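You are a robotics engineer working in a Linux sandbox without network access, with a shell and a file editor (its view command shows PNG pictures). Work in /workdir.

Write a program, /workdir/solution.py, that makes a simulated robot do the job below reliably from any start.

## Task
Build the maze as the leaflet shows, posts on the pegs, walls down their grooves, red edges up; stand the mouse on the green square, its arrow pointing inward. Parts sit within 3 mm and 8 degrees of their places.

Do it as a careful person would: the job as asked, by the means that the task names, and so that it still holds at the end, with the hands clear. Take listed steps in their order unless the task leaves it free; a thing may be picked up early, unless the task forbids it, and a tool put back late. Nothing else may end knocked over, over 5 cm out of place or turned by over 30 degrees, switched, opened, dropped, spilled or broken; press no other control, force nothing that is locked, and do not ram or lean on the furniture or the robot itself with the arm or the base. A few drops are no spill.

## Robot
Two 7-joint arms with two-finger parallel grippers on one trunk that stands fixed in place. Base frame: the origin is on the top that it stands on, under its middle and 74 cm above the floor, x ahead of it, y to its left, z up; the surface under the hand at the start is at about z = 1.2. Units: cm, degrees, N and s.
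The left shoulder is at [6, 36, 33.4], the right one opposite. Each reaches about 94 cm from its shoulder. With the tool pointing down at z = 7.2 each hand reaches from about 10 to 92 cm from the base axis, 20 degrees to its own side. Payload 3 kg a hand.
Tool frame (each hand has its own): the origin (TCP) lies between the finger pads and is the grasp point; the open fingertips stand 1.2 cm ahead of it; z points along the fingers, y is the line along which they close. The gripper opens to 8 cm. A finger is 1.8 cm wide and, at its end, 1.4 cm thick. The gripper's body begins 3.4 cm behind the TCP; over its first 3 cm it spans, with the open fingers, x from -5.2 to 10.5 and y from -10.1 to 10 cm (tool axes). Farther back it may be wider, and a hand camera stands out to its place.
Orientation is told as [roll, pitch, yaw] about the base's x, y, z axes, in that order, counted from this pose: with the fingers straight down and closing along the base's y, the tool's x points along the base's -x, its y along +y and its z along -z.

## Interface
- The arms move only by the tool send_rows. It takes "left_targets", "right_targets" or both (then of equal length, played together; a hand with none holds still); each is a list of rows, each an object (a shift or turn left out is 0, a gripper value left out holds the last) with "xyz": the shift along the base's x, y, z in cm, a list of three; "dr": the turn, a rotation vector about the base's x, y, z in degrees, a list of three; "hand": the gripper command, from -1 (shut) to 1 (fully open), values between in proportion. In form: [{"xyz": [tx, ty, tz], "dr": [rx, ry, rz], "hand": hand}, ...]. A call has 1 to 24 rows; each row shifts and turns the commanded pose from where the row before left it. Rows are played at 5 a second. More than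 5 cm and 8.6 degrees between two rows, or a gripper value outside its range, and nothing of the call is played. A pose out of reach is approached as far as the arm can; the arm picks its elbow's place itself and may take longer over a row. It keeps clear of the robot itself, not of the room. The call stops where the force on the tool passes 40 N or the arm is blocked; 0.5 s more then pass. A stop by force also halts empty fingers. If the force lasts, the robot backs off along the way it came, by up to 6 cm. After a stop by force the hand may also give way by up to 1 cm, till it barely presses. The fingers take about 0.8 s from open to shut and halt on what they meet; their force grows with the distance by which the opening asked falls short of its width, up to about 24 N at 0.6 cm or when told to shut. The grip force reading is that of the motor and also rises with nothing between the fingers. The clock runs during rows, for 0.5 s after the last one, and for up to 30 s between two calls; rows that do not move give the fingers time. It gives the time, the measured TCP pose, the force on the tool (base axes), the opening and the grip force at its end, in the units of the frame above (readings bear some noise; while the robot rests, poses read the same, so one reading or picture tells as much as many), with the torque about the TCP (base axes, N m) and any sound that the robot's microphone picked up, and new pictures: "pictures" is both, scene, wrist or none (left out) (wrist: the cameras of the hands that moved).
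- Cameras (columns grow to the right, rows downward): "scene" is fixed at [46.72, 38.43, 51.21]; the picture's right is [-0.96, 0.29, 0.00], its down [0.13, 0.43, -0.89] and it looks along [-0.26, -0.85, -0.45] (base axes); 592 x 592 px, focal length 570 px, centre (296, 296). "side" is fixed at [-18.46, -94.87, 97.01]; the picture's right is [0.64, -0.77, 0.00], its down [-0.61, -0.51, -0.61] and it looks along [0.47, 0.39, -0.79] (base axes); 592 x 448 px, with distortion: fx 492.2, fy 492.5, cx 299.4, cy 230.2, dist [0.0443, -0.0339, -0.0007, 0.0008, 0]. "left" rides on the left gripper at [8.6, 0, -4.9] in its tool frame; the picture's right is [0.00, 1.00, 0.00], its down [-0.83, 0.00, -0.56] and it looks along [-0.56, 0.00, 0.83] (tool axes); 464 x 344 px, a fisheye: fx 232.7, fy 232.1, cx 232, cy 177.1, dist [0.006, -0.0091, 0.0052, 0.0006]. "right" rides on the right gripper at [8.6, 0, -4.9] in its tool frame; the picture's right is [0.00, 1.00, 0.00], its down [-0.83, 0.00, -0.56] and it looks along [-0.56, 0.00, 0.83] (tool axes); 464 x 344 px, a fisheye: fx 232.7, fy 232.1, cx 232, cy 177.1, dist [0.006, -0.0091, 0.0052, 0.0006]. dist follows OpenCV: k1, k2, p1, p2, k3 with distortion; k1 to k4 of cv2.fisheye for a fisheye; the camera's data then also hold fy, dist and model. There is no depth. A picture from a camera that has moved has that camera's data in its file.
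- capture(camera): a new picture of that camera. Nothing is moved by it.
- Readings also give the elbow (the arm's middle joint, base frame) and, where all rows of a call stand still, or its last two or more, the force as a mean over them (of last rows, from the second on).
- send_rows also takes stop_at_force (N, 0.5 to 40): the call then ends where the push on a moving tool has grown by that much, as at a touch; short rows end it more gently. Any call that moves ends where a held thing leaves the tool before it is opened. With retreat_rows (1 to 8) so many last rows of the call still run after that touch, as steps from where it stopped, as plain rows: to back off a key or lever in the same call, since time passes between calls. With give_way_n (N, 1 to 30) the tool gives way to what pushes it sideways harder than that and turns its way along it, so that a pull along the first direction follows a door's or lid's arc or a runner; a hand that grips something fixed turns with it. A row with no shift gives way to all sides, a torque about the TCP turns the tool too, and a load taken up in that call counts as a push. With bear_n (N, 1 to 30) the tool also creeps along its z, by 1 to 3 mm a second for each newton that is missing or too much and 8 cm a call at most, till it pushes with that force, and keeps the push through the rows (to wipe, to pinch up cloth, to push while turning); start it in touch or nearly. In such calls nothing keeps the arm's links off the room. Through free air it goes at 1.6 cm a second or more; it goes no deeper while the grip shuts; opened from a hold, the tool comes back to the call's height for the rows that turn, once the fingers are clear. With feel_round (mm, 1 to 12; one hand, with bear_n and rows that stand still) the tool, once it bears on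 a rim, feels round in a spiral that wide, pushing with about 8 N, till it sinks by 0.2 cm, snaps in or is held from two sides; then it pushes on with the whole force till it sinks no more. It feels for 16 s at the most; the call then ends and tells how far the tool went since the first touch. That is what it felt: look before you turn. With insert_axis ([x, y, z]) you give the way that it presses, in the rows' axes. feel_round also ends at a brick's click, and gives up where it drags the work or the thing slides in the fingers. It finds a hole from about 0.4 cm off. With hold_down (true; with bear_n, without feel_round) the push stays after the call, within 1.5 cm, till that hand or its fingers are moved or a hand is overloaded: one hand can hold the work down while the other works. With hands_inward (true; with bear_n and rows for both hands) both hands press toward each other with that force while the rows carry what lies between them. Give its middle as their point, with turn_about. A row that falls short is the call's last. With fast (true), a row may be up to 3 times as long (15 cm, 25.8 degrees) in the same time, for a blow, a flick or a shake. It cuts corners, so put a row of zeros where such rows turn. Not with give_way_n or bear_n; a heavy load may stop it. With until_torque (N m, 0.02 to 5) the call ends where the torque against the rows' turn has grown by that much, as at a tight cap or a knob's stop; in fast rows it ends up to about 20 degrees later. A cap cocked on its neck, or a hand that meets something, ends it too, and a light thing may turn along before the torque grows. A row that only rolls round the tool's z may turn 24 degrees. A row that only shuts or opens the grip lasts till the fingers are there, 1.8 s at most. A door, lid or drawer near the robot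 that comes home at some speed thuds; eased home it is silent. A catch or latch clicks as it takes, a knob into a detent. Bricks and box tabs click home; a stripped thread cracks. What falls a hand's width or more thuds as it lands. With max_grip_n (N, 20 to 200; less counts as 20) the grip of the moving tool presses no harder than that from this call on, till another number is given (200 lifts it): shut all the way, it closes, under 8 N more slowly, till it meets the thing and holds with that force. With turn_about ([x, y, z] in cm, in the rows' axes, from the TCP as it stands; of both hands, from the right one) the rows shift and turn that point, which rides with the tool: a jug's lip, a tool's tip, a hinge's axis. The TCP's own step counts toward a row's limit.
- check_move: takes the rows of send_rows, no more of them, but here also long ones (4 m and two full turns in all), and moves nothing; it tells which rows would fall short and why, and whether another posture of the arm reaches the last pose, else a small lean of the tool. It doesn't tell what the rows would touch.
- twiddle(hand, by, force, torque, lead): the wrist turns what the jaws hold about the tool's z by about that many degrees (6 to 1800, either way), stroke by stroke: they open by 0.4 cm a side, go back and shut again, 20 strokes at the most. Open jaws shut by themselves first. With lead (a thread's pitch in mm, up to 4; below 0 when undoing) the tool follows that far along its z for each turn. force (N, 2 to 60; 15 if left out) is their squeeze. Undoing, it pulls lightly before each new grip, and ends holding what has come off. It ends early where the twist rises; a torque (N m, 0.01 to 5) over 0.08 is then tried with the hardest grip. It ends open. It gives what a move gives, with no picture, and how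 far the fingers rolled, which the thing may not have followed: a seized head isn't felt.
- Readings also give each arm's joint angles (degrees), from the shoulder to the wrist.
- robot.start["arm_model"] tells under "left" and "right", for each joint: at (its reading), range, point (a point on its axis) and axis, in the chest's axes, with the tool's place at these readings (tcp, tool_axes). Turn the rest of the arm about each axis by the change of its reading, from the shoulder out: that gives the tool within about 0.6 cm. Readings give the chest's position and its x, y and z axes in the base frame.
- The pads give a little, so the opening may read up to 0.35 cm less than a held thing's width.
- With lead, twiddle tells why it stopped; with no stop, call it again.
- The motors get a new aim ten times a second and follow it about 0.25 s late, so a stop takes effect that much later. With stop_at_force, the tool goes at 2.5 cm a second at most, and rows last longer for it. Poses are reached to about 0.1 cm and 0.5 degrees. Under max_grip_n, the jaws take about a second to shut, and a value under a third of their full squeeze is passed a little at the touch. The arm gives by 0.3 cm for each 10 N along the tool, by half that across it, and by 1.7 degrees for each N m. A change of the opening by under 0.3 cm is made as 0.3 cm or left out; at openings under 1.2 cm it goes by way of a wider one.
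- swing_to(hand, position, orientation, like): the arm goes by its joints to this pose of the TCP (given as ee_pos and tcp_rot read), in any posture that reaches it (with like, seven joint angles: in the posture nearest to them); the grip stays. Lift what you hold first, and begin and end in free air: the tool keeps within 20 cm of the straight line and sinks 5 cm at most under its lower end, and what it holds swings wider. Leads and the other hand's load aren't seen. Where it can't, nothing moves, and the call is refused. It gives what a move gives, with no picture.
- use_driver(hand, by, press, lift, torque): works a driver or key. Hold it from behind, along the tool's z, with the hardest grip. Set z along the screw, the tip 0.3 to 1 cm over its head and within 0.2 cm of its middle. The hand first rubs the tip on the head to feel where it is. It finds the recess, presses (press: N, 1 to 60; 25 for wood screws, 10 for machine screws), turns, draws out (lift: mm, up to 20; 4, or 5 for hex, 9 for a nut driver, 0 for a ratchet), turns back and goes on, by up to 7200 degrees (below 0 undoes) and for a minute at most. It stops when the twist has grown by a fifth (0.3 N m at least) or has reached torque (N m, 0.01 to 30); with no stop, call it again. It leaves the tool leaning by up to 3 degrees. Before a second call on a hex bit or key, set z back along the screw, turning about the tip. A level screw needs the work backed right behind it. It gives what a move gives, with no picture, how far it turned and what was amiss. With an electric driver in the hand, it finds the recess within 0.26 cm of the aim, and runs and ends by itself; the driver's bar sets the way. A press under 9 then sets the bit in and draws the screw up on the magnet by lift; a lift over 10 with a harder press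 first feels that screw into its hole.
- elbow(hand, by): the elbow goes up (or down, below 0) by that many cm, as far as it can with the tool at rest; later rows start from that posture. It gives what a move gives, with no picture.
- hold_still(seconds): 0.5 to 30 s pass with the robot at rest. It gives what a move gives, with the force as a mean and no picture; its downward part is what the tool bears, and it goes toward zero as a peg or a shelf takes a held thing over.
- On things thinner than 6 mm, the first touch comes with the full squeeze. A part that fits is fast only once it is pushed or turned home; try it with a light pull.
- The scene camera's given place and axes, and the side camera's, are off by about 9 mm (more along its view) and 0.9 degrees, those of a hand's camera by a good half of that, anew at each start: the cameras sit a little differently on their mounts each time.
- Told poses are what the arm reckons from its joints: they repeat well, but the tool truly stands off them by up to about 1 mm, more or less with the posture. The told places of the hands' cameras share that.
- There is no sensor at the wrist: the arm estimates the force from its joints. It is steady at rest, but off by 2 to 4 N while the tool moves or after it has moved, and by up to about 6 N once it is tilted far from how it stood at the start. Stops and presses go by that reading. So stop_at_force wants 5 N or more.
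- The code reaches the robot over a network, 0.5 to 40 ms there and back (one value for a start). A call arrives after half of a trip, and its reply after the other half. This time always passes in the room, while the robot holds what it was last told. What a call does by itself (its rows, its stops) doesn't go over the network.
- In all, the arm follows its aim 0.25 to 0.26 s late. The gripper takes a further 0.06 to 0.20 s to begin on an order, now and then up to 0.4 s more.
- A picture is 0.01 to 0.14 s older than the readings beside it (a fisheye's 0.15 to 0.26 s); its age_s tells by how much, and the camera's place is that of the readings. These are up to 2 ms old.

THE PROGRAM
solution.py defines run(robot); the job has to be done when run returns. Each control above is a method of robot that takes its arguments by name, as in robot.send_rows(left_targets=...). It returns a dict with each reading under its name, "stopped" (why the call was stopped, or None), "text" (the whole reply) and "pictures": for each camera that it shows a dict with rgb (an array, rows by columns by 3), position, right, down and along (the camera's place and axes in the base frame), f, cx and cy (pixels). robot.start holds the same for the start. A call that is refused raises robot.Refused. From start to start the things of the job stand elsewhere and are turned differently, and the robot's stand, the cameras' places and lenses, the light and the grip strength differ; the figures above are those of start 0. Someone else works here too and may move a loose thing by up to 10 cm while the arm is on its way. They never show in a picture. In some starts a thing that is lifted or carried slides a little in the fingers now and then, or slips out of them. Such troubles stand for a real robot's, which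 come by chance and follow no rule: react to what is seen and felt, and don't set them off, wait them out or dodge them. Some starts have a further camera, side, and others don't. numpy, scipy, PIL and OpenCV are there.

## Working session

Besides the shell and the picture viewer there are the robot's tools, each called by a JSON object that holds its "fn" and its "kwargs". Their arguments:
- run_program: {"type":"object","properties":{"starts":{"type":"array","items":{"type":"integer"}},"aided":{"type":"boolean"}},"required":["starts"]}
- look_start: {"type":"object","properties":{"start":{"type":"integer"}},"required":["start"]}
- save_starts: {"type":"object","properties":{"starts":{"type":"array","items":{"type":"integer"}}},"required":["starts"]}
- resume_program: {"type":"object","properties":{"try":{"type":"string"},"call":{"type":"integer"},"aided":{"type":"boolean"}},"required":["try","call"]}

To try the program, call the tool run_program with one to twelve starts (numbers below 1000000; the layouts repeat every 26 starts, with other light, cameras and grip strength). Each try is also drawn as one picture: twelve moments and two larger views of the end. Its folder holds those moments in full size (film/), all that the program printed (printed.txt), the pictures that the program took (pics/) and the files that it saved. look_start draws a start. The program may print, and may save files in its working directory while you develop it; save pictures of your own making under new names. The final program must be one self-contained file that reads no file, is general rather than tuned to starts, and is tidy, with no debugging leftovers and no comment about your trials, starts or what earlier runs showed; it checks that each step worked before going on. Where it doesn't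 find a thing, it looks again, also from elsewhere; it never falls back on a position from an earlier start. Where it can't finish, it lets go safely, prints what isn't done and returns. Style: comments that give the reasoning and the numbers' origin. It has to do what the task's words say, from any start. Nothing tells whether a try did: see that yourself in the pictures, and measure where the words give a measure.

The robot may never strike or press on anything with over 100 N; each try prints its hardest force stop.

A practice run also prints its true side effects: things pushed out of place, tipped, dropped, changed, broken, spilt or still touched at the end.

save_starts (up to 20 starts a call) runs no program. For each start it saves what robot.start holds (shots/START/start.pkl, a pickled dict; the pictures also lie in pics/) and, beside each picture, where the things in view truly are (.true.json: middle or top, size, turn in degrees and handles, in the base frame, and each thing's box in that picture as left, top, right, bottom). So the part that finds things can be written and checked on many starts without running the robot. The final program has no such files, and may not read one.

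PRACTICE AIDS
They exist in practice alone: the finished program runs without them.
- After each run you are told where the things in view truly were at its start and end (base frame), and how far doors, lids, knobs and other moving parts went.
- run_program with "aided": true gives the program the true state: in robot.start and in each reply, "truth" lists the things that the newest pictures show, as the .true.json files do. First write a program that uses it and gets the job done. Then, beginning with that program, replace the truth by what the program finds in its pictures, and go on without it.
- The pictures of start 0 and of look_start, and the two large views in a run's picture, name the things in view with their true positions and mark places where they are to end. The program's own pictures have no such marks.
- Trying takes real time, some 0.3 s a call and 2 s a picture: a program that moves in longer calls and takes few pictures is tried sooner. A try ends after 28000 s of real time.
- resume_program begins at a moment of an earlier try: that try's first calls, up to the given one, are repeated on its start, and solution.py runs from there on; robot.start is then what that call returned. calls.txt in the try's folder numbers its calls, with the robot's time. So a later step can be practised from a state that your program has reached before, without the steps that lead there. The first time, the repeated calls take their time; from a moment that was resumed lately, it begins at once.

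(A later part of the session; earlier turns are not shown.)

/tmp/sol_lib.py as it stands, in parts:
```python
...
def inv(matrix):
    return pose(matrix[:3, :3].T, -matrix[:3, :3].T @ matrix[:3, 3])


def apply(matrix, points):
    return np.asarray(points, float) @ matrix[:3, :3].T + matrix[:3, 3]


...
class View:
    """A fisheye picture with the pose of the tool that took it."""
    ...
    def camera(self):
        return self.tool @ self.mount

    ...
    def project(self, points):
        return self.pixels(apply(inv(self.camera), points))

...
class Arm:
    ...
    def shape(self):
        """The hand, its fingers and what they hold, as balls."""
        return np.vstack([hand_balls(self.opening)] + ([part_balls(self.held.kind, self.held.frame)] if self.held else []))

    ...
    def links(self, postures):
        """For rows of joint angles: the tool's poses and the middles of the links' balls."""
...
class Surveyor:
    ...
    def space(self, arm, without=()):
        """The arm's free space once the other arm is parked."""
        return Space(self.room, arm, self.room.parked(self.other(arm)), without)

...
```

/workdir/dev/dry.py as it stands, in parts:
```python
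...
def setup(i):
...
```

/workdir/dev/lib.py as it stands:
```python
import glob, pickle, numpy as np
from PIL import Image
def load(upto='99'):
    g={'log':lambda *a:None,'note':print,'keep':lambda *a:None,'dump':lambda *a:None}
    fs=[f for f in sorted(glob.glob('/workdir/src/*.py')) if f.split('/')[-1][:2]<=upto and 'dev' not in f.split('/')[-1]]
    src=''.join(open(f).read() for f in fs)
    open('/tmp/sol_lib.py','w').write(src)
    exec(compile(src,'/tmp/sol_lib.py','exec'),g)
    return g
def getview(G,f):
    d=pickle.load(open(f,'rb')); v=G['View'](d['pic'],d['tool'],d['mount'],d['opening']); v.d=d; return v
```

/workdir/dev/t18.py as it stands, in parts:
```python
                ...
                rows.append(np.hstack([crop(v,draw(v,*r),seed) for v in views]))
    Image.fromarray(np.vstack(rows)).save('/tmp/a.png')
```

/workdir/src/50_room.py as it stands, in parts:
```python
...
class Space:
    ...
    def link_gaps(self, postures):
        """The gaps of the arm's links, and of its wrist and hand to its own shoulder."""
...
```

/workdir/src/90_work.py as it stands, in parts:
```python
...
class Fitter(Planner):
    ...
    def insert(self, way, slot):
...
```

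```bash
cd /workdir && cat src/30_view.py; cat dev/brief.sh dev/res.py dev/build.py; sed -n 750,775p runs/023_start75/log.txt | cut -c1-420
```

```text
# ---------------------------------------------------------------------------
# Pictures of a hand's camera, and fitting edges to them
# ---------------------------------------------------------------------------

def camera_pose(picture):
    axes = np.array([picture['right'], picture['down'], picture['along']]).T
    return pose(Rotation.from_matrix(axes).as_matrix(), picture['position'])


def tint(rgb):
    """A channel that is 0 on wood and on all greys, high on red, low on green and yellow.

    Wood and greys span a plane in colour space, about 1.12 R - 2 G + 0.91 B = 0.
    It is fitted anew to follow the colour cast, and held near that by a weak pull."""
    usual = np.array([1.12, -2.0, 0.91]) / norm(np.array([1.12, -2.0, 0.91]))
    colours, normal = rgb[::3, ::3].reshape(-1, 3).astype(float), usual
    for _ in range(6):
        weight = 1 / (1 + (colours @ normal / 2.5) ** 2) ** 2
        moment = (colours.T * weight) @ colours + 2e4 * (np.eye(3) - np.outer(usual, usual))
        normal = np.linalg.eigh(moment)[1][:, 0]
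    return (rgb @ (normal * -2 / normal[1])).astype(np.float32)


def finger_boxes(tool, opening):
    """The fingers thicken from 1.4 cm at the pad to 2.6 cm at the root."""
    return [(tool @ turn('z', side), (-1.0, opening / 2, low), (1.0, opening / 2 + thick, high))
            for side in (0, 180) for low, high, thick in ((-0.6, 1.2, 1.4), (-3.4, -0.6, 2.6))]


class View:
    """A fisheye picture with the pose of the tool that took it."""

    def __init__(self, picture, tool, mount, opening):
        self.rgb, self.tool, self.mount, self.opening = picture['rgb'], tool, mount, opening
        self.focal = np.array([picture['f'], picture['fy']])
        self.centre = np.array([picture['cx'], picture['cy']])
        self.lens = np.r_[picture['dist'][::-1], 1]
        self.colours = cv2.GaussianBlur(self.rgb, (0, 0), 0.8).astype(float).transpose(2, 0, 1)
        self.tint = tint(self.rgb)
        blue = self.rgb[..., 2].astype(np.float32)
        # The tint is cut off just past 0, or a cap would seem wider beside the green square.
        self.channels = {RED: np.maximum(self.tint, -3), PRINT: np.maximum(-self.tint, -3), PALE: blue, SHADE: blue}
        # Even small, blurred caps reach a tint of 30; wood and blue stay under 12.
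        self.reds = (cv2.GaussianBlur(self.tint, (0, 0), 0.8) > 20).astype(np.uint8)
        # The image circle leaves the corners black.
        self.lit = cv2.erode(cv2.morphologyEx((self.rgb.max(2) > 6).astype(np.uint8), cv2.MORPH_CLOSE,
                                              np.ones((9, 9))), np.ones((7, 7)))

    @property
    def camera(self):
        return self.tool @ self.mount

    def pixels(self, points):
        """Where points, given in the camera's frame, show."""
        across = np.hypot(points[..., 0], points[..., 1]) + 1e-12
        angle = np.arctan2(across, points[..., 2])
        bent = angle * np.polyval(self.lens, np.minimum(angle, 1.3) ** 2) / across
        return points[..., :2] * bent[..., None] * self.focal + self.centre

    def scale(self, frame):
        """Pixels to the cm at a thing."""
        return self.focal[0] / norm(frame[:3, 3] - self.camera[:3, 3])

    def project(self, points):
        return self.pixels(apply(inv(self.camera), points))

    def onto(self, pixels, height):
        """Where the rays of these pixels meet a level plane."""
        bent = (np.asarray(pixels) - self.centre) / self.focal
        radius = angle = norm(bent) + 1e-12
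        for _ in range(4):
            angle = radius / np.polyval(self.lens, np.minimum(angle, 1.3) ** 2)
        rays = np.concatenate([bent * (np.sin(angle) / radius)[..., None], np.cos(angle)[..., None]], -1)
        rays, eye = rays @ self.camera[:3, :3].T, self.camera[:3, 3]
        return eye + rays * ((height - eye[2]) / np.minimum(rays[..., 2:], -1e-3))

    def patches(self, mask, height):
        """The connected patches of a mask, laid on a level plane: for each its
        pose (x along its length), its length and its width."""
        _, labels, stats, _ = cv2.connectedComponentsWithStats(mask.astype(np.uint8) & self.lit)
        for label in np.flatnonzero(stats[1:, cv2.CC_STAT_AREA] >= 8) + 1:
            points = self.onto(np.argwhere(labels == label)[:, ::-1], height)[:, :2]
            (x, y), (length, width), yaw = cv2.minAreaRect(points.astype(np.float32))
            yield flat(x, y, yaw + 90 * (width > length)), max(length, width), min(length, width)

    @staticmethod
    def sample(image, pixels):
        pixels = pixels.astype(np.float32)
        return cv2.remap(image, pixels[..., 0], pixels[..., 1], cv2.INTER_LINEAR)

    def hand(self):
        """What shows of the hand itself: its fingers, and its body along the picture's lower edge."""
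        return finger_boxes(self.tool, self.opening) + [(self.tool, (-2.2, -10.1, -11), (2.2, 10.1, -3.4))]

    def shows(self, points, blockers):
        """Which points lie within the picture with nothing before them."""
        seen = apply(inv(self.camera), points)
        inside = (seen[:, 2] > 0) & (self.sample(self.lit, self.pixels(seen)[None])[0] > 0)
        return inside & ~Boxes(self.hand() + list(blockers)).hide(self.camera[:3, 3], points, 0.12)

    def covered(self, pixels, boxes, grow):
        """Which of these pixels show one of the boxes."""
        result, ends = np.zeros(len(pixels), bool), self.onto(pixels, -1)
        for box in boxes:
            result |= Boxes([box]).hide(self.camera[:3, 3], ends, grow)
        return result

    def trace(self, edges, frame, reach, blockers=()):
        """Looks for the edges of a thing at frame, up to reach pixels to either side.

        Returns the samples found, as (points in the thing's frame, pixels, normals
        in the picture), and how many should have shown."""
        to_camera = inv(self.camera) @ frame
        seen = moved(edges, to_camera)
        points = seen['point']
        # A white face seen edge on, within 7 degrees, is too thin to show.
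        grazing = 0.12 * norm(points) * (edges['channel'] >= PALE)
        keep = ((points * seen['front']).sum(1) < -grazing) & ((points * seen['back']).sum(1) >= 0)
        keep &= self.shows(apply(frame, edges['point']), blockers)
        at = self.pixels(points)
        along = self.pixels(points + 0.01 * seen['along']) - at
        normal = np.c_[-along[:, 1], along[:, 0]] / (norm(along)[:, None] + 1e-12)
        normal *= np.sign(((self.pixels(points + 0.01 * seen['out']) - at) * normal).sum(1))[:, None]
        steps = np.arange(-reach - 2, reach + 2.01, 0.25)
        lines = at[:, None] + steps[:, None] * normal[:, None]
        keep &= self.sample(self.lit, lines).all(1)
        if not keep.any():
            return (np.zeros((0, 3)), np.zeros((0, 2)), np.zeros((0, 2))), 0
        edges, at, normal, lines = edges[keep], at[keep], normal[keep], lines[keep]
        channel = edges['channel'][:, None]
        change = np.diff(np.choose(channel, [self.sample(image, lines) for image in self.channels.values()]))
        # The steepest fall, nearer ones preferred; then the centre of the fall round it.
        fall, middles = np.where(channel == SHADE, np.abs(change), np.maximum(-change, 0)), (steps[1:] + steps[:-1]) / 2
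        smooth = cv2.GaussianBlur(fall, (9, 1), 2) * np.exp(-0.5 * (middles / reach) ** 2)
        found = middles[np.where(np.abs(middles) <= reach, smooth, 0).argmax(1)]
        for _ in range(3):
            weight = fall * np.clip(4.5 - 2 * np.abs(middles - found[:, None]), 0, 1)
            found = (weight * middles).sum(1) / (weight.sum(1) + 1e-6)
        # The grain is under 2 grey levels; the kit's edges fall by 30 and more.
        good = (weight.sum(1) > 16) & (np.abs(found) < reach)
        return (edges['point'][good], (at + found[:, None] * normal)[good], normal[good]), len(edges)

    def misses(self, traced, to_camera):
        """By how many pixels the traced samples miss, with the thing at this pose in the camera's frame."""
        points, pixels, normals = traced
        return ((self.pixels(apply(to_camera, points)) - pixels) * normals).sum(1)


def solve(misses, start, spread, scale):
    """Robust least squares: misses(x) in pixels, good to about scale; x is
    expected within spread of 0."""
    x, spread = np.array(start, float), np.asarray(spread, float)
    for _ in range(5):
        miss = misses(x)
        slope = np.array([(misses(x + step) - miss) / 1e-3 for step in np.eye(len(x)) * 1e-3])
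        weight = 1 / (1 + (miss / scale) ** 2) ** 2 / scale ** 2
        x -= np.linalg.solve((slope * weight) @ slope.T + np.diag(spread ** -2.0),
                             (slope * weight) @ miss + x / spread ** 2)
    return x


def fit(views, edges, frame, spread, reaches, blockers=()):
    """Moves a thing from frame, by about spread at the most along and about its
    own axes, till its edges meet the pictures'. Returns its pose and the share
    of the edge samples that then lie within 0.7 pixels."""
    def misses(x):
        return np.concatenate([view.misses(traced, inv(view.camera) @ frame @ twist(x))
                               for view, (traced, _) in zip(views, traces)])

    x = np.zeros(6)
    for reach in reaches:
        traces = [view.trace(edges, frame @ twist(x), reach, blockers) for view in views]
        x = solve(misses, x, spread, max(0.4, reach / 2.5))
    return frame @ twist(x), (np.abs(misses(x)) < 0.7).sum() / max(sum(due for _, due in traces), 8)
#!/bin/bash
grep -n "PLAN\|SLID\|blocked\|FAULT\|LOSS\|SLIP\|check_move\|gone\|DEV\|fallen\|PUT AWAY\|meeting$3" $1/log.txt | sed 's/  # //; s/  */ /g; s/\.0\b//g; s/, /,/g' | cut -c1-${2:-150}
import sys,re,glob,numpy as np
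R={'post':[],'wall':[],'mouse':[]}
for d in sys.argv[1:]:
    for l in open(d+'/log.txt'):
        m=re.search(r"result \('(\w+)'.*?\)\) \[([^\]]*)\] ([\d.]+) (\w+)",l)
        if m: R[m.group(1)].append([float(x) for x in m.group(2).split()]+[float(m.group(3)),m.group(4)=='True'])
for k,v in R.items():
    v=np.array(v); n=np.linalg.norm(v[:,:3],axis=1); a=np.linalg.norm(v[:,3:6],axis=1)
    print(k,len(v),'pos',np.percentile(n,[50,90,97,100]).round(2),'ang',np.percentile(a,[50,90,97,100]).round(1),'share',np.percentile(v[:,6],[0,5,50]),'felt',v[:,7].mean().round(2))
    for r in v[(n>0.18)|(a>3.5)|(v[:,6]<0.55)]: print('   ',r)
import glob,sys
final='final' in sys.argv
extra=[a for a in sys.argv[1:] if a.endswith('.py')]
src=''.join(open(f).read() for f in sorted(glob.glob('/workdir/src/*.py'))+extra)
if final: src=''.join(l for l in src.splitlines(True) if not l.rstrip().endswith('#DEV'))
compile(src,'solution.py','exec')
open('/workdir/solution.py','w').write(src); print(len(src.splitlines()),'lines')
  # view v073 cpu 77
  #   seen wall [ 8.32 20.98 -0.  ] 32.6 0.62
  # again [ 0.02  0.12 -0.   -0.    0.   -0.1 ] 0.62
    657.0 r rows [8.28, 20.99, 5.99] [-3.0, -22.1, 78.8] F[0.3, -0.1, 0.1] w5.26 g0.0 j[24, 55, 60, 125, -102, 42, 76] 
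    658.9 r rows [8.41, 21.02, 2.77] [-3.0, -21.6, 78.9] F[0.0, 0.9, 0.9] w5.26 g0.0 j[27, 58, 57, 123, -105, 41, 78] 
    660.2 r rows [8.42, 21.02, 2.76] [-2.5, -21.6, 78.7] F[0.3, 0.9, 0.8] w0.96 g29.3 j[27, 58, 57, 123, -105, 41, 78] 
    661.7 r rows [8.33, 20.9, 9.36] [-3.1, -22.2, 79.0] F[0.8, -0.9, 0.8] w0.96 g28.3 j[22, 51, 64, 127, -97, 42, 74] 
  # PUT AWAY right wall
    668.5 r swing(1) [28.63, 13.67, 13.46] [-14.8, 4.8, 123.6] F[0.3, 0.4, 0.7] w0.96 g29.1 j[6, 33, 62, 129, -67, 43, -9] 
    671.2 r swing(0) [47.41, -11.13, 12.84] [13.2, 6.5, 161.7] F[1.3, 1.0, -0.3] w0.96 g28.4 j[-22, 23, 56, 133, -44, 50, -95] 
    674.0 r swing(1) [44.4, -46.74, 9.34] [0.0, -22.0, 179.7] F[2.9, -0.6, -2.0] w0.96 g29.2 j[-60, 18, 44, 141, -23, 51, -176] 
  # view v074 cpu 81
  # held [-0.06  0.03 -0.01  0.02 -0.17  0.1 ] 0.36 0.4 
    677.9 r rows [44.45, -46.87, 6.83] [0.3, -21.8, -179.9] F[1.7, -1.4, -2.1] w0.96 g29.2 j[-51, 20, 35, 140, -24, 48, -176] STOP stopped in row 4 (right hand): the arm was blocked (forearm on something outside); the commanded pose is now the measured one
    682.6 r rows [44.69, -46.99, 4.39] [0.9, -21.3, -180.0] F[2.4, -1.5, -2.3] w0.96 g28.9 j[-49, 24, 32, 139, -29, 45, -172] STOP stopped in row 20 (right hand): the arm was blocked (forearm on something outside); the commanded pose is now the measured one
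  # set down [ 0.395 -0.347  1.579]
    684.1 r rows [44.76, -47.07, 4.4] [1.0, -21.2, 180.0] F[2.1, -1.6, -1.9] w1.66 g0.1 j[-49, 24, 32, 139, -29, 45, -172] 
    685.4 r rows [44.63, -46.99, 9.85] [0.9, -21.3, -180.0] F[2.0, -1.2, -0.8] w1.66 g0.1 j[-53, 15, 38, 141, -20, 50, -179] 
  # PLAN ('wall', (2, 0), (3, 0)) right wall [ 44.4 -46.7   1.8] ([0.0, 0.0, 2.8], [0.0, 1.0, 0.0], 0, 0, 0) 0.49 direct short 0.0
    687.0 r rows [44.64, -46.99, 9.84] [0.9, -21.3, -180.0] F[2.0, -1.4, -0.9] w1.96 g0.1 j[-53, 15, 38, 141, -20, 50, -179] 
    691.6 r swing(3) [44.41, -46.68, 9.32] [-0.1, 0.1, -0.2] F[1.1, 0.4, 0.7] w1.96 g0.1 j[-32, 6, 15, 156, -5, 18, -12] 
  # view v075 cpu 82
  #   seen wall [ 45.08 -47.14  -0.  ] 0.4 1.0
  # again [-0.   -0.   -0.    0.   -0.    0.01] 1.0
    693.7 r rows [45.02, -47.13, 6.02] [-0.1, 0.1, 0.4] F[1.1, 0.4, 0.4] w1.96 g0.1 j[-30, 13, 11, 154, -12, 13, -8] 
    695.6 r rows [45.19, -47.12, 2.87] [-0.1, 0.0, 0.4] F[1.7, -0.9, 1.0] w1.96 g0.0 j[-26, 20, 7, 152, -16, 9, -4] 
```

```bash
cd /workdir && ls dev | tr '\n' ' '; cat dev/dry.py | head -60; ls runs/023_start75 | grep -v pkl; ls runs/023_start75/film; grep -n "leaflet\|adjust" runs/023_start75/log.txt | head
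```

```text
base.py brief.sh build.py cam.py col.py dry.py feas.py geo.py geo2.py geo3.py hard.py kin.py leaf.py lib.py montage.py o1.py o2.py o3.py o4.py res.py show.py src_v1 src_v2 sub.py t1.py t10.py t11.py t12.py t13.py t14.py t15.py t16.py t17.py t18.py t19.py t2.py t20.py t21.py t22.py t23.py t24.py t25.py t26.py t3.py t4.py t5.py t6.py t7.py t8.py t9.py truth.py x1.py x10.py x2.py x3.py x4.py x5.py x6.py x7.py x8.py x9.py import sys; sys.path.insert(0,'dev')
from feas import *
LEAF={}
try: LEAF=eval(open('dev/leaf.txt').read())
except Exception: pass
def setup(i):
    P=world(i); room=P.room
    last=[P.arms[0]]; P.last=last; P.handicap=lambda arm: 0.3*(arm is not last[0])
    for arm in P.arms: arm.reading=dict(arm.reading); arm.reading[arm.side+'_joint angles']=list(room.parked(arm))
    if i in LEAF: room.leaflet=room.board@flat(*LEAF[i])
    else:
        ys=[(inv(room.board)@p.frame)[1,3] for p in room.loose if (inv(room.board)@p.frame)[0,3]>17]
        room.leaflet=room.board@shift(18,min([0]+[y-25 for y in ys if y>0])+max([0]+[y+25 for y in ys if y<0]))
    return P
if __name__=='__main__':
  for i in map(int,sys.argv[1:]):
    P=setup(i); room=P.room; t0=time.time(); n=0
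    try:
      for step in LEAFLET:
        for slot in P.order(step):
            for k in range(5):
                c=next((m for m in P.moves(slot) if m.part),None)
                if c is None: raise Failed('none')
                n+=1; arm=P.last[0]=c.fetch.arm
                room.loose.remove(c.part); to=None
                if c.grip is None:
                    print(i,slot,'PUSH' if c.beside else 'DRAG',arm.side,c.part.kind,c.part.frame[:2,3].round(1),c.stroke.round(1),untwist(c.fetch.end@DOWN).round(1),'%.1f'%c.cost,flush=True)
                    room.loose.append(Loose(c.part.kind,pose(place=c.stroke*(1-0.7*c.beside/norm(c.stroke)))@c.part.frame)); continue
                if not c.bring:
                    arm.held=Held(c.grip,c.grip.width); to=P.staging(arm,np.eye(4),slot); arm.held=None
                    room.loose.append(Loose(c.part.kind,to.frame))
                if c.cost>5.5 or not c.bring or slot[0]=="mouse" and c.cost>1.6: print(i,slot,arm.side,c.part.kind,c.part.frame[:2,3].round(1),c.grip.name,'%.1f'%c.cost,'direct short %.1f'%c.bring.short if c.bring else 'relay %s'%to.frame[:2,3].round(),flush=True)
                if c.bring: room.built.append(slot); break
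            else: raise Failed('loop')
    except Failed as e: print(i,slot,'FAILED',e,[(p.kind,p.frame[:2,3].round(1)) for p in room.loose if p.kind==slot[0]])
    print(i,'carries',n,'cpu %.0f'%(time.time()-t0),flush=True)
calls.txt
film
film.png
log.txt
pics
printed.txt
solution.py
watchdog.txt
00_0s.png
01_36s.png
02_62s.png
03_98s.png
04_140s.png
05_195s.png
06_247s.png
07_343s.png
08_471s.png
09_616s.png
10_684s.png
11_765s.png
8:  # adjust [36.659  1.16   0.     0.     0.    -0.641] [ 0.001 -0.     0.319 -0.431  0.346  0.002  0.     0.     0.     0.
13:  # adjust [36.258  1.398  0.     0.     0.     0.126] [ 0.296 -0.071  0.273 -0.446  0.269 -0.753  0.     0.     0.     0.
18:  # adjust [3.6314e+01 1.3400e+00 0.0000e+00 0.0000e+00 0.0000e+00 1.4000e-02] [ 0.251 -0.061  0.262 -0.432  0.239 -0.64   0.     0.     0.     0.
23:  # adjust [36.32   1.348  0.     0.     0.     0.037] [ 0.238 -0.072  0.262 -0.462  0.251 -0.66   0.     0.     0.     0.
25:  # leaflet [17.78  0.16  0.   -0.   -0.    0.13] 1.0
29:  # adjust [36.32   1.351  0.     0.     0.     0.054] [ 0.23  -0.066  0.265 -0.457  0.266 -0.671  0.     0.     0.     0.
50:  # adjust [ 3.6331e+01  1.3350e+00  0.0000e+00  0.0000e+00  0.0000e+00 -1.5000e-02] [ 0.216 -0.07   0.272 -0.438  0.262 -0.606  0.     0.     0.     0.
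74:  # adjust [ 3.6332e+01  1.3350e+00  0.0000e+00  0.0000e+00  0.0000e+00 -1.7000e-02] [ 0.215 -0.07   0.272 -0.438  0.262 -0.605 -0.388 -0.15   0.748 -0.334
79:  # adjust [ 3.634e+01  1.329e+00  0.000e+00  0.000e+00  0.000e+00 -1.400e-02] [ 0.21  -0.068  0.272 -0.442  0.263 -0.606 -0.347 -0.231  0.734 -0.421
84:  # adjust [ 3.6356e+01  1.3280e+00  0.0000e+00  0.0000e+00  0.0000e+00 -1.1000e-02] [ 0.204 -0.063  0.274 -0.446  0.269 -0.608 -0.295 -0.274  0.728 -0.457
```

View /workdir/runs/023_start75/film/10_684s.png

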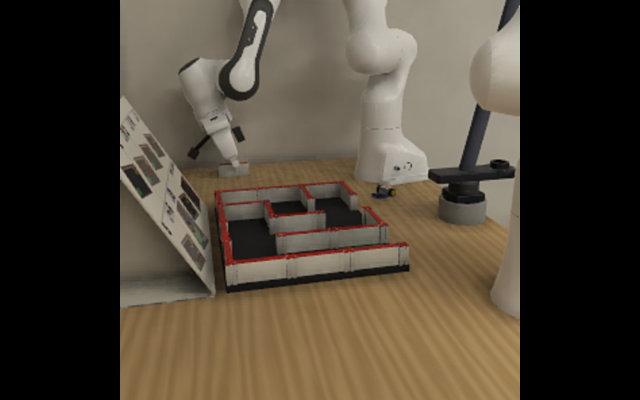

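```bash
cd /workdir && cat dev/feas.py | head -40; export OMP_NUM_THREADS=1; python - <<'E'
import sys; sys.path.insert(0,'dev')
from dry import *
P=setup(23); a=P.arms[0]
for q in ([-60,18,44,141,-23,51,-176],[-51,20,35,140,-24,48,-176],[-49,24,32,139,-29,45,-172],[-53,15,38,141,-20,50,-179]):
    t,m=a.links(np.array(q,float)); print(t[0][:3,3].round(1)); print(m[0][:7].round(1), P.space(a).link_gaps(np.array([q],float)))
print(P.room.board[:3,3])
E
```

```text
import sys; sys.path.insert(0,'dev')
from lib import *; from truth import *
import time
G=load('80'); globals().update(G)
class Rb:
    def hold_still(self,seconds): return self.start
    def capture(self,camera): return self.start
def world(i):
    r=Rb(); r.start=pickle.load(open(f'shots/{i}/start.pkl','rb'))
    P=Planner(r); room=P.room
    room.board=flat(36.45,YC[i]+0.4,0); room.leaflet=room.board@shift(18,1)
    room.loose=[Loose(k,flat(x,y,a+(90 if k=='mouse' else 0))) for k,x,y,a in things(i)]
    return P
def G2(kind,level):
    out=[]
    tilts=[(0,12,24,-10),(0,12,24,36,48,60,-10,-22),(0,20,40,55,-15,-25)][level]
    offs=[0] if kind!='wall' else [(0,1.8,-1.8),(0,1.8,-1.8,3,-3,3.9,-3.9),(0,3.3,-3.3)][level]
    mis=[(0,0)] if level<2 else [(r,y) for r in (0,15,-15,26,-26) for y in (0,20,-20,40,-40,60,-60)]
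    for t in tilts:
        for o in offs:
            for r,y in mis:
                out.append((abs(t)/40+abs(o)/4+abs(r)/15+abs(y)/20,(t,o,r,y),shift(o,0,2.8+max(t-40,0)/100 if kind!='mouse' else 2.35)@turn('z',y)@turn('x',r)@turn('y',t)@DOWN))
    return sorted(out,key=lambda g:g[0])
WID={'post':1.6,'wall':1.0,'mouse':2.6}
def best(P,kind,frame,level,without,lifts=(0,3,6.5),op=1.0):
    b=(np.inf,)
    for arm in P.arms:
        if norm(frame[:2,3]-arm.shoulder[:2])>100: continue
        sp=P.space(arm,without)
        for c,name,g in G2(kind,level):
            if c>b[0]: break
            for fl in {'post':(0,90,180,270),'wall':(0,180),'mouse':(0,90,180,270)}[kind]:
                shape=np.vstack([HAND,finger_balls((4.6 if kind=='mouse' and fl in (0,180) else WID[kind])+op+(abs(name[3])/20+abs(name[2])/20))])
                t=frame@(shift(-1.47) if kind=='mouse' else np.eye(4))@turn('z',fl)@g
                cc,Q=sp.descent([shift(z=h)@t for h in lifts],shape)
                if cc+c<b[0]: b=(round(float(cc+c),2),arm.side,name,fl,Q[0].round().astype(int).tolist())
    return b
if __name__=='__main__':
    t0=time.time()
    for i in map(int,sys.argv[1:]):
[ 43.9 -46.7   8.9]
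[[ 43.7 -47.4  31.4]
 [ 43.3 -40.4  31.6]
 [ 39.  -39.9  39.5]
 [ 35.8 -42.3  45.6]
 [ 32.4 -48.7  52.5]
 [ 28.6 -49.1  59.5]
 [ 18.7 -46.5  61.6]] [2.28585471]
[ 44.4 -46.8   7. ]
[[ 44.1 -47.3  29.4]
 [ 43.6 -40.3  29.6]
 [ 39.6 -39.8  37.7]
 [ 36.8 -42.1  44. ]
 [ 33.7 -48.5  51. ]
 [ 30.3 -48.9  58.2]
 [ 20.5 -46.4  60.8]] [2.39436961]
[ 44.8 -47.3   4.6]
[[ 44.2 -47.9  27.1]
 [ 43.2 -40.9  27.2]
 [ 39.5 -40.6  35.5]
 [ 37.1 -43.2  41.9]
 [ 34.7 -49.7  49. ]
 [ 31.6 -50.3  56.4]
 [ 21.9 -47.7  59.4]] [1.16473773]
[ 44.6 -46.7   9.7]
[[ 44.  -46.7  32.2]
 [ 43.8 -39.7  32.2]
 [ 39.4 -38.8  40.1]
 [ 36.2 -40.8  46.2]
 [ 32.5 -46.9  53.3]
 [ 28.7 -47.   60.3]
 [ 18.8 -44.5  62.2]] [4.17942467]
[36.45  1.4   0.  ]
```

```bash
cd /workdir && cat dev/lib.py | head -50; export OMP_NUM_THREADS=1; python - <<'E'
import sys; sys.path.insert(0,'dev')
from lib import *
G=load('80'); globals().update(G)
import glob
ims=[]
for f in sorted(glob.glob('runs/023_start75/v0*.pkl')):
    d=pickle.load(open(f,'rb'))
    if d['tool'][1,3]<-25:
        v=View(d['pic'],d['tool'],d['mount'],d['opening'])
        im=v.rgb.copy()
        for y,c in ((1.33-62,(255,0,0)),(1.33-58,(0,0,255))):
            pts=np.array([(x,y,0) for x in np.arange(0,76,3.)])
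            s=apply(inv(v.camera),pts)
            for p,ss in zip(v.project(pts),s):
                if ss[2]>0: cv2.circle(im,tuple(int(round(u)) for u in p),1,c,-1)
        cv2.putText(im,f[-8:-4],(5,15),0,0.5,(255,255,0))
        ims.append(im); print(f,d['tool'][:3,3].round(1))
ims=ims[:3]+ims[-3:]
cv2.imwrite('/tmp/a.png',np.vstack([np.hstack(ims[:3]),np.hstack(ims[3:6])])[...,::-1])
E
```

```text
import glob, pickle, numpy as np
from PIL import Image
def load(upto='99'):
    g={'log':lambda *a:None,'note':print,'keep':lambda *a:None,'dump':lambda *a:None}
    fs=[f for f in sorted(glob.glob('/workdir/src/*.py')) if f.split('/')[-1][:2]<=upto and 'dev' not in f.split('/')[-1]]
    src=''.join(open(f).read() for f in fs)
    open('/tmp/sol_lib.py','w').write(src)
    exec(compile(src,'/tmp/sol_lib.py','exec'),g)
    return g
def getview(G,f):
    d=pickle.load(open(f,'rb')); v=G['View'](d['pic'],d['tool'],d['mount'],d['opening']); v.d=d; return v
runs/023_start75/v005.pkl [ 40.  -34.2  33.4]
runs/023_start75/v011.pkl [ 20.2 -26.7  27.4]
runs/023_start75/v014.pkl [ 54.3 -32.6  27.4]
runs/023_start75/v027.pkl [ 27.  -29.5   9.3]
runs/023_start75/v041.pkl [ 49.9 -26.7   9.3]
runs/023_start75/v049.pkl [ 42.3 -35.3   9.3]
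runs/023_start75/v053.pkl [ 57.9 -34.5   9.3]
runs/023_start75/v061.pkl [ 27.4 -39.9   9.3]
runs/023_start75/v074.pkl [ 44.4 -46.8   9.3]
runs/023_start75/v075.pkl [ 44.4 -46.7   9.4]
```

View /tmp/a.png

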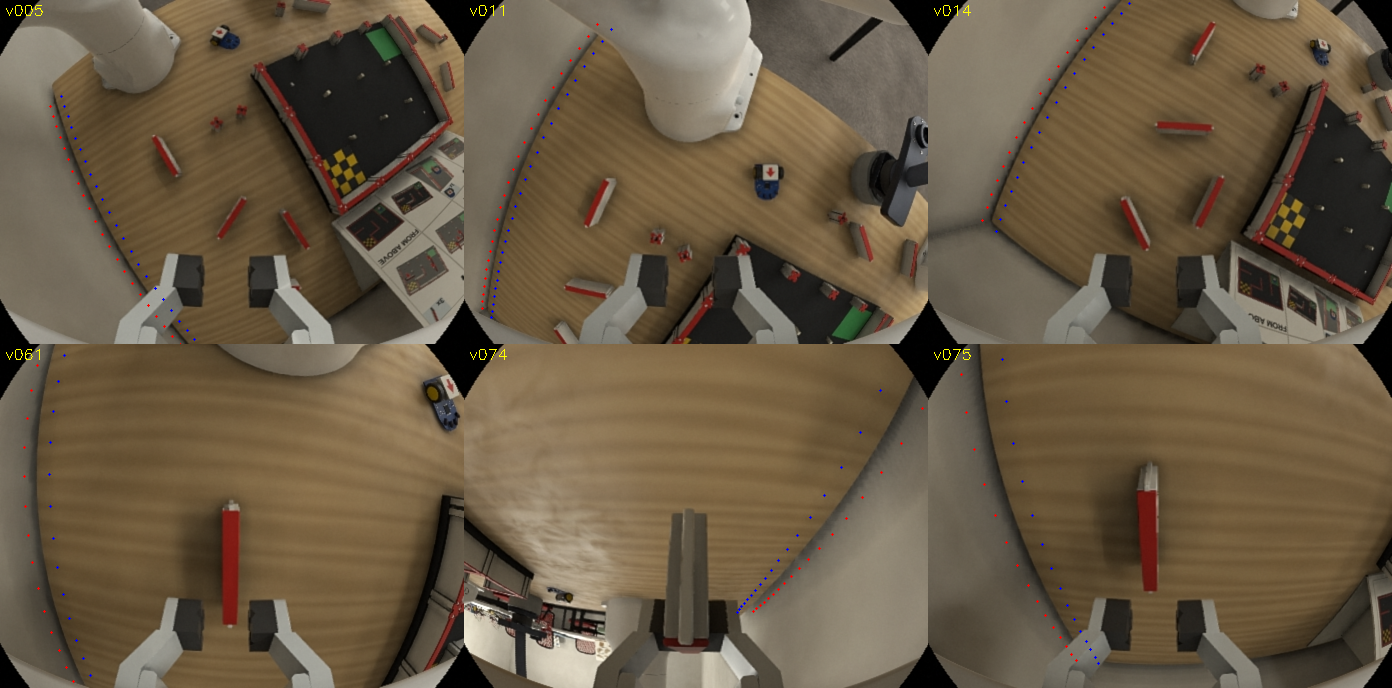

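```bash
cd /workdir && export OMP_NUM_THREADS=1; python - <<'E'
import sys; sys.path.insert(0,'dev')
from lib import *
G=load('80'); globals().update(G)
import glob
bx,by=36.36,1.33
ims=[]
for n in (5,11,14,53,49):
    v=getview(G,f'runs/023_start75/v{n:03d}.pkl')
    S=3
    im=cv2.resize(v.rgb,None,fx=S,fy=S,interpolation=cv2.INTER_CUBIC)
    im=np.clip(im*1.5,0,255).astype(np.uint8)
    def draw(pts,c):
        s=apply(inv(v.camera),pts)
        for p,ss in zip(v.project(pts),s):
            if ss[2]>0: cv2.circle(im,tuple(int(round((u+0.5)*S-0.5)) for u in p),1,c,-1)
    draw(np.array([(x,by-60,0) for x in np.arange(0,76,2.)]),(255,0,0))
    draw(np.array([(bx+38,y,0) for y in np.arange(-60,0,2.)]),(255,0,0))
    for (dx,dy),c in (((38,-60),(255,0,0)),((39,-62),(0,0,255)),((40,-60),(0,255,0))):
        draw(np.array([(bx+dx,by+dy,z) for z in np.arange(0,40,1.)]),c)
    p=v.project(np.array([(bx+38,by-60,3.)]))[0]*S
    x0,y0=int(np.clip(p[0]-200,0,im.shape[1]-400)),int(np.clip(p[1]-200,0,im.shape[0]-400))
    ims.append(im[y0:y0+400,x0:x0+400]); print(n,v.camera[:3,3].round(1),p/S)
ims.append(ims[0]*0)
cv2.imwrite('/tmp/a.png',np.vstack([np.hstack(ims[:3]),np.hstack(ims[3:6])])[...,::-1])
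E
```

```text
5 [ 36.3 -31.7  42. ] [213.20090127 379.6749031 ]
11 [ 16.3 -28.7  36. ] [ 15.31074352 315.80245483]
14 [ 50.3 -34.6  36. ] [ 51.88647594 225.40761401]
53 [ 52.9 -41.3  13.9] [-63.83059068  92.17367613]
49 [ 37.9 -27.5  11.9] [326.66847725 308.10995447]
```

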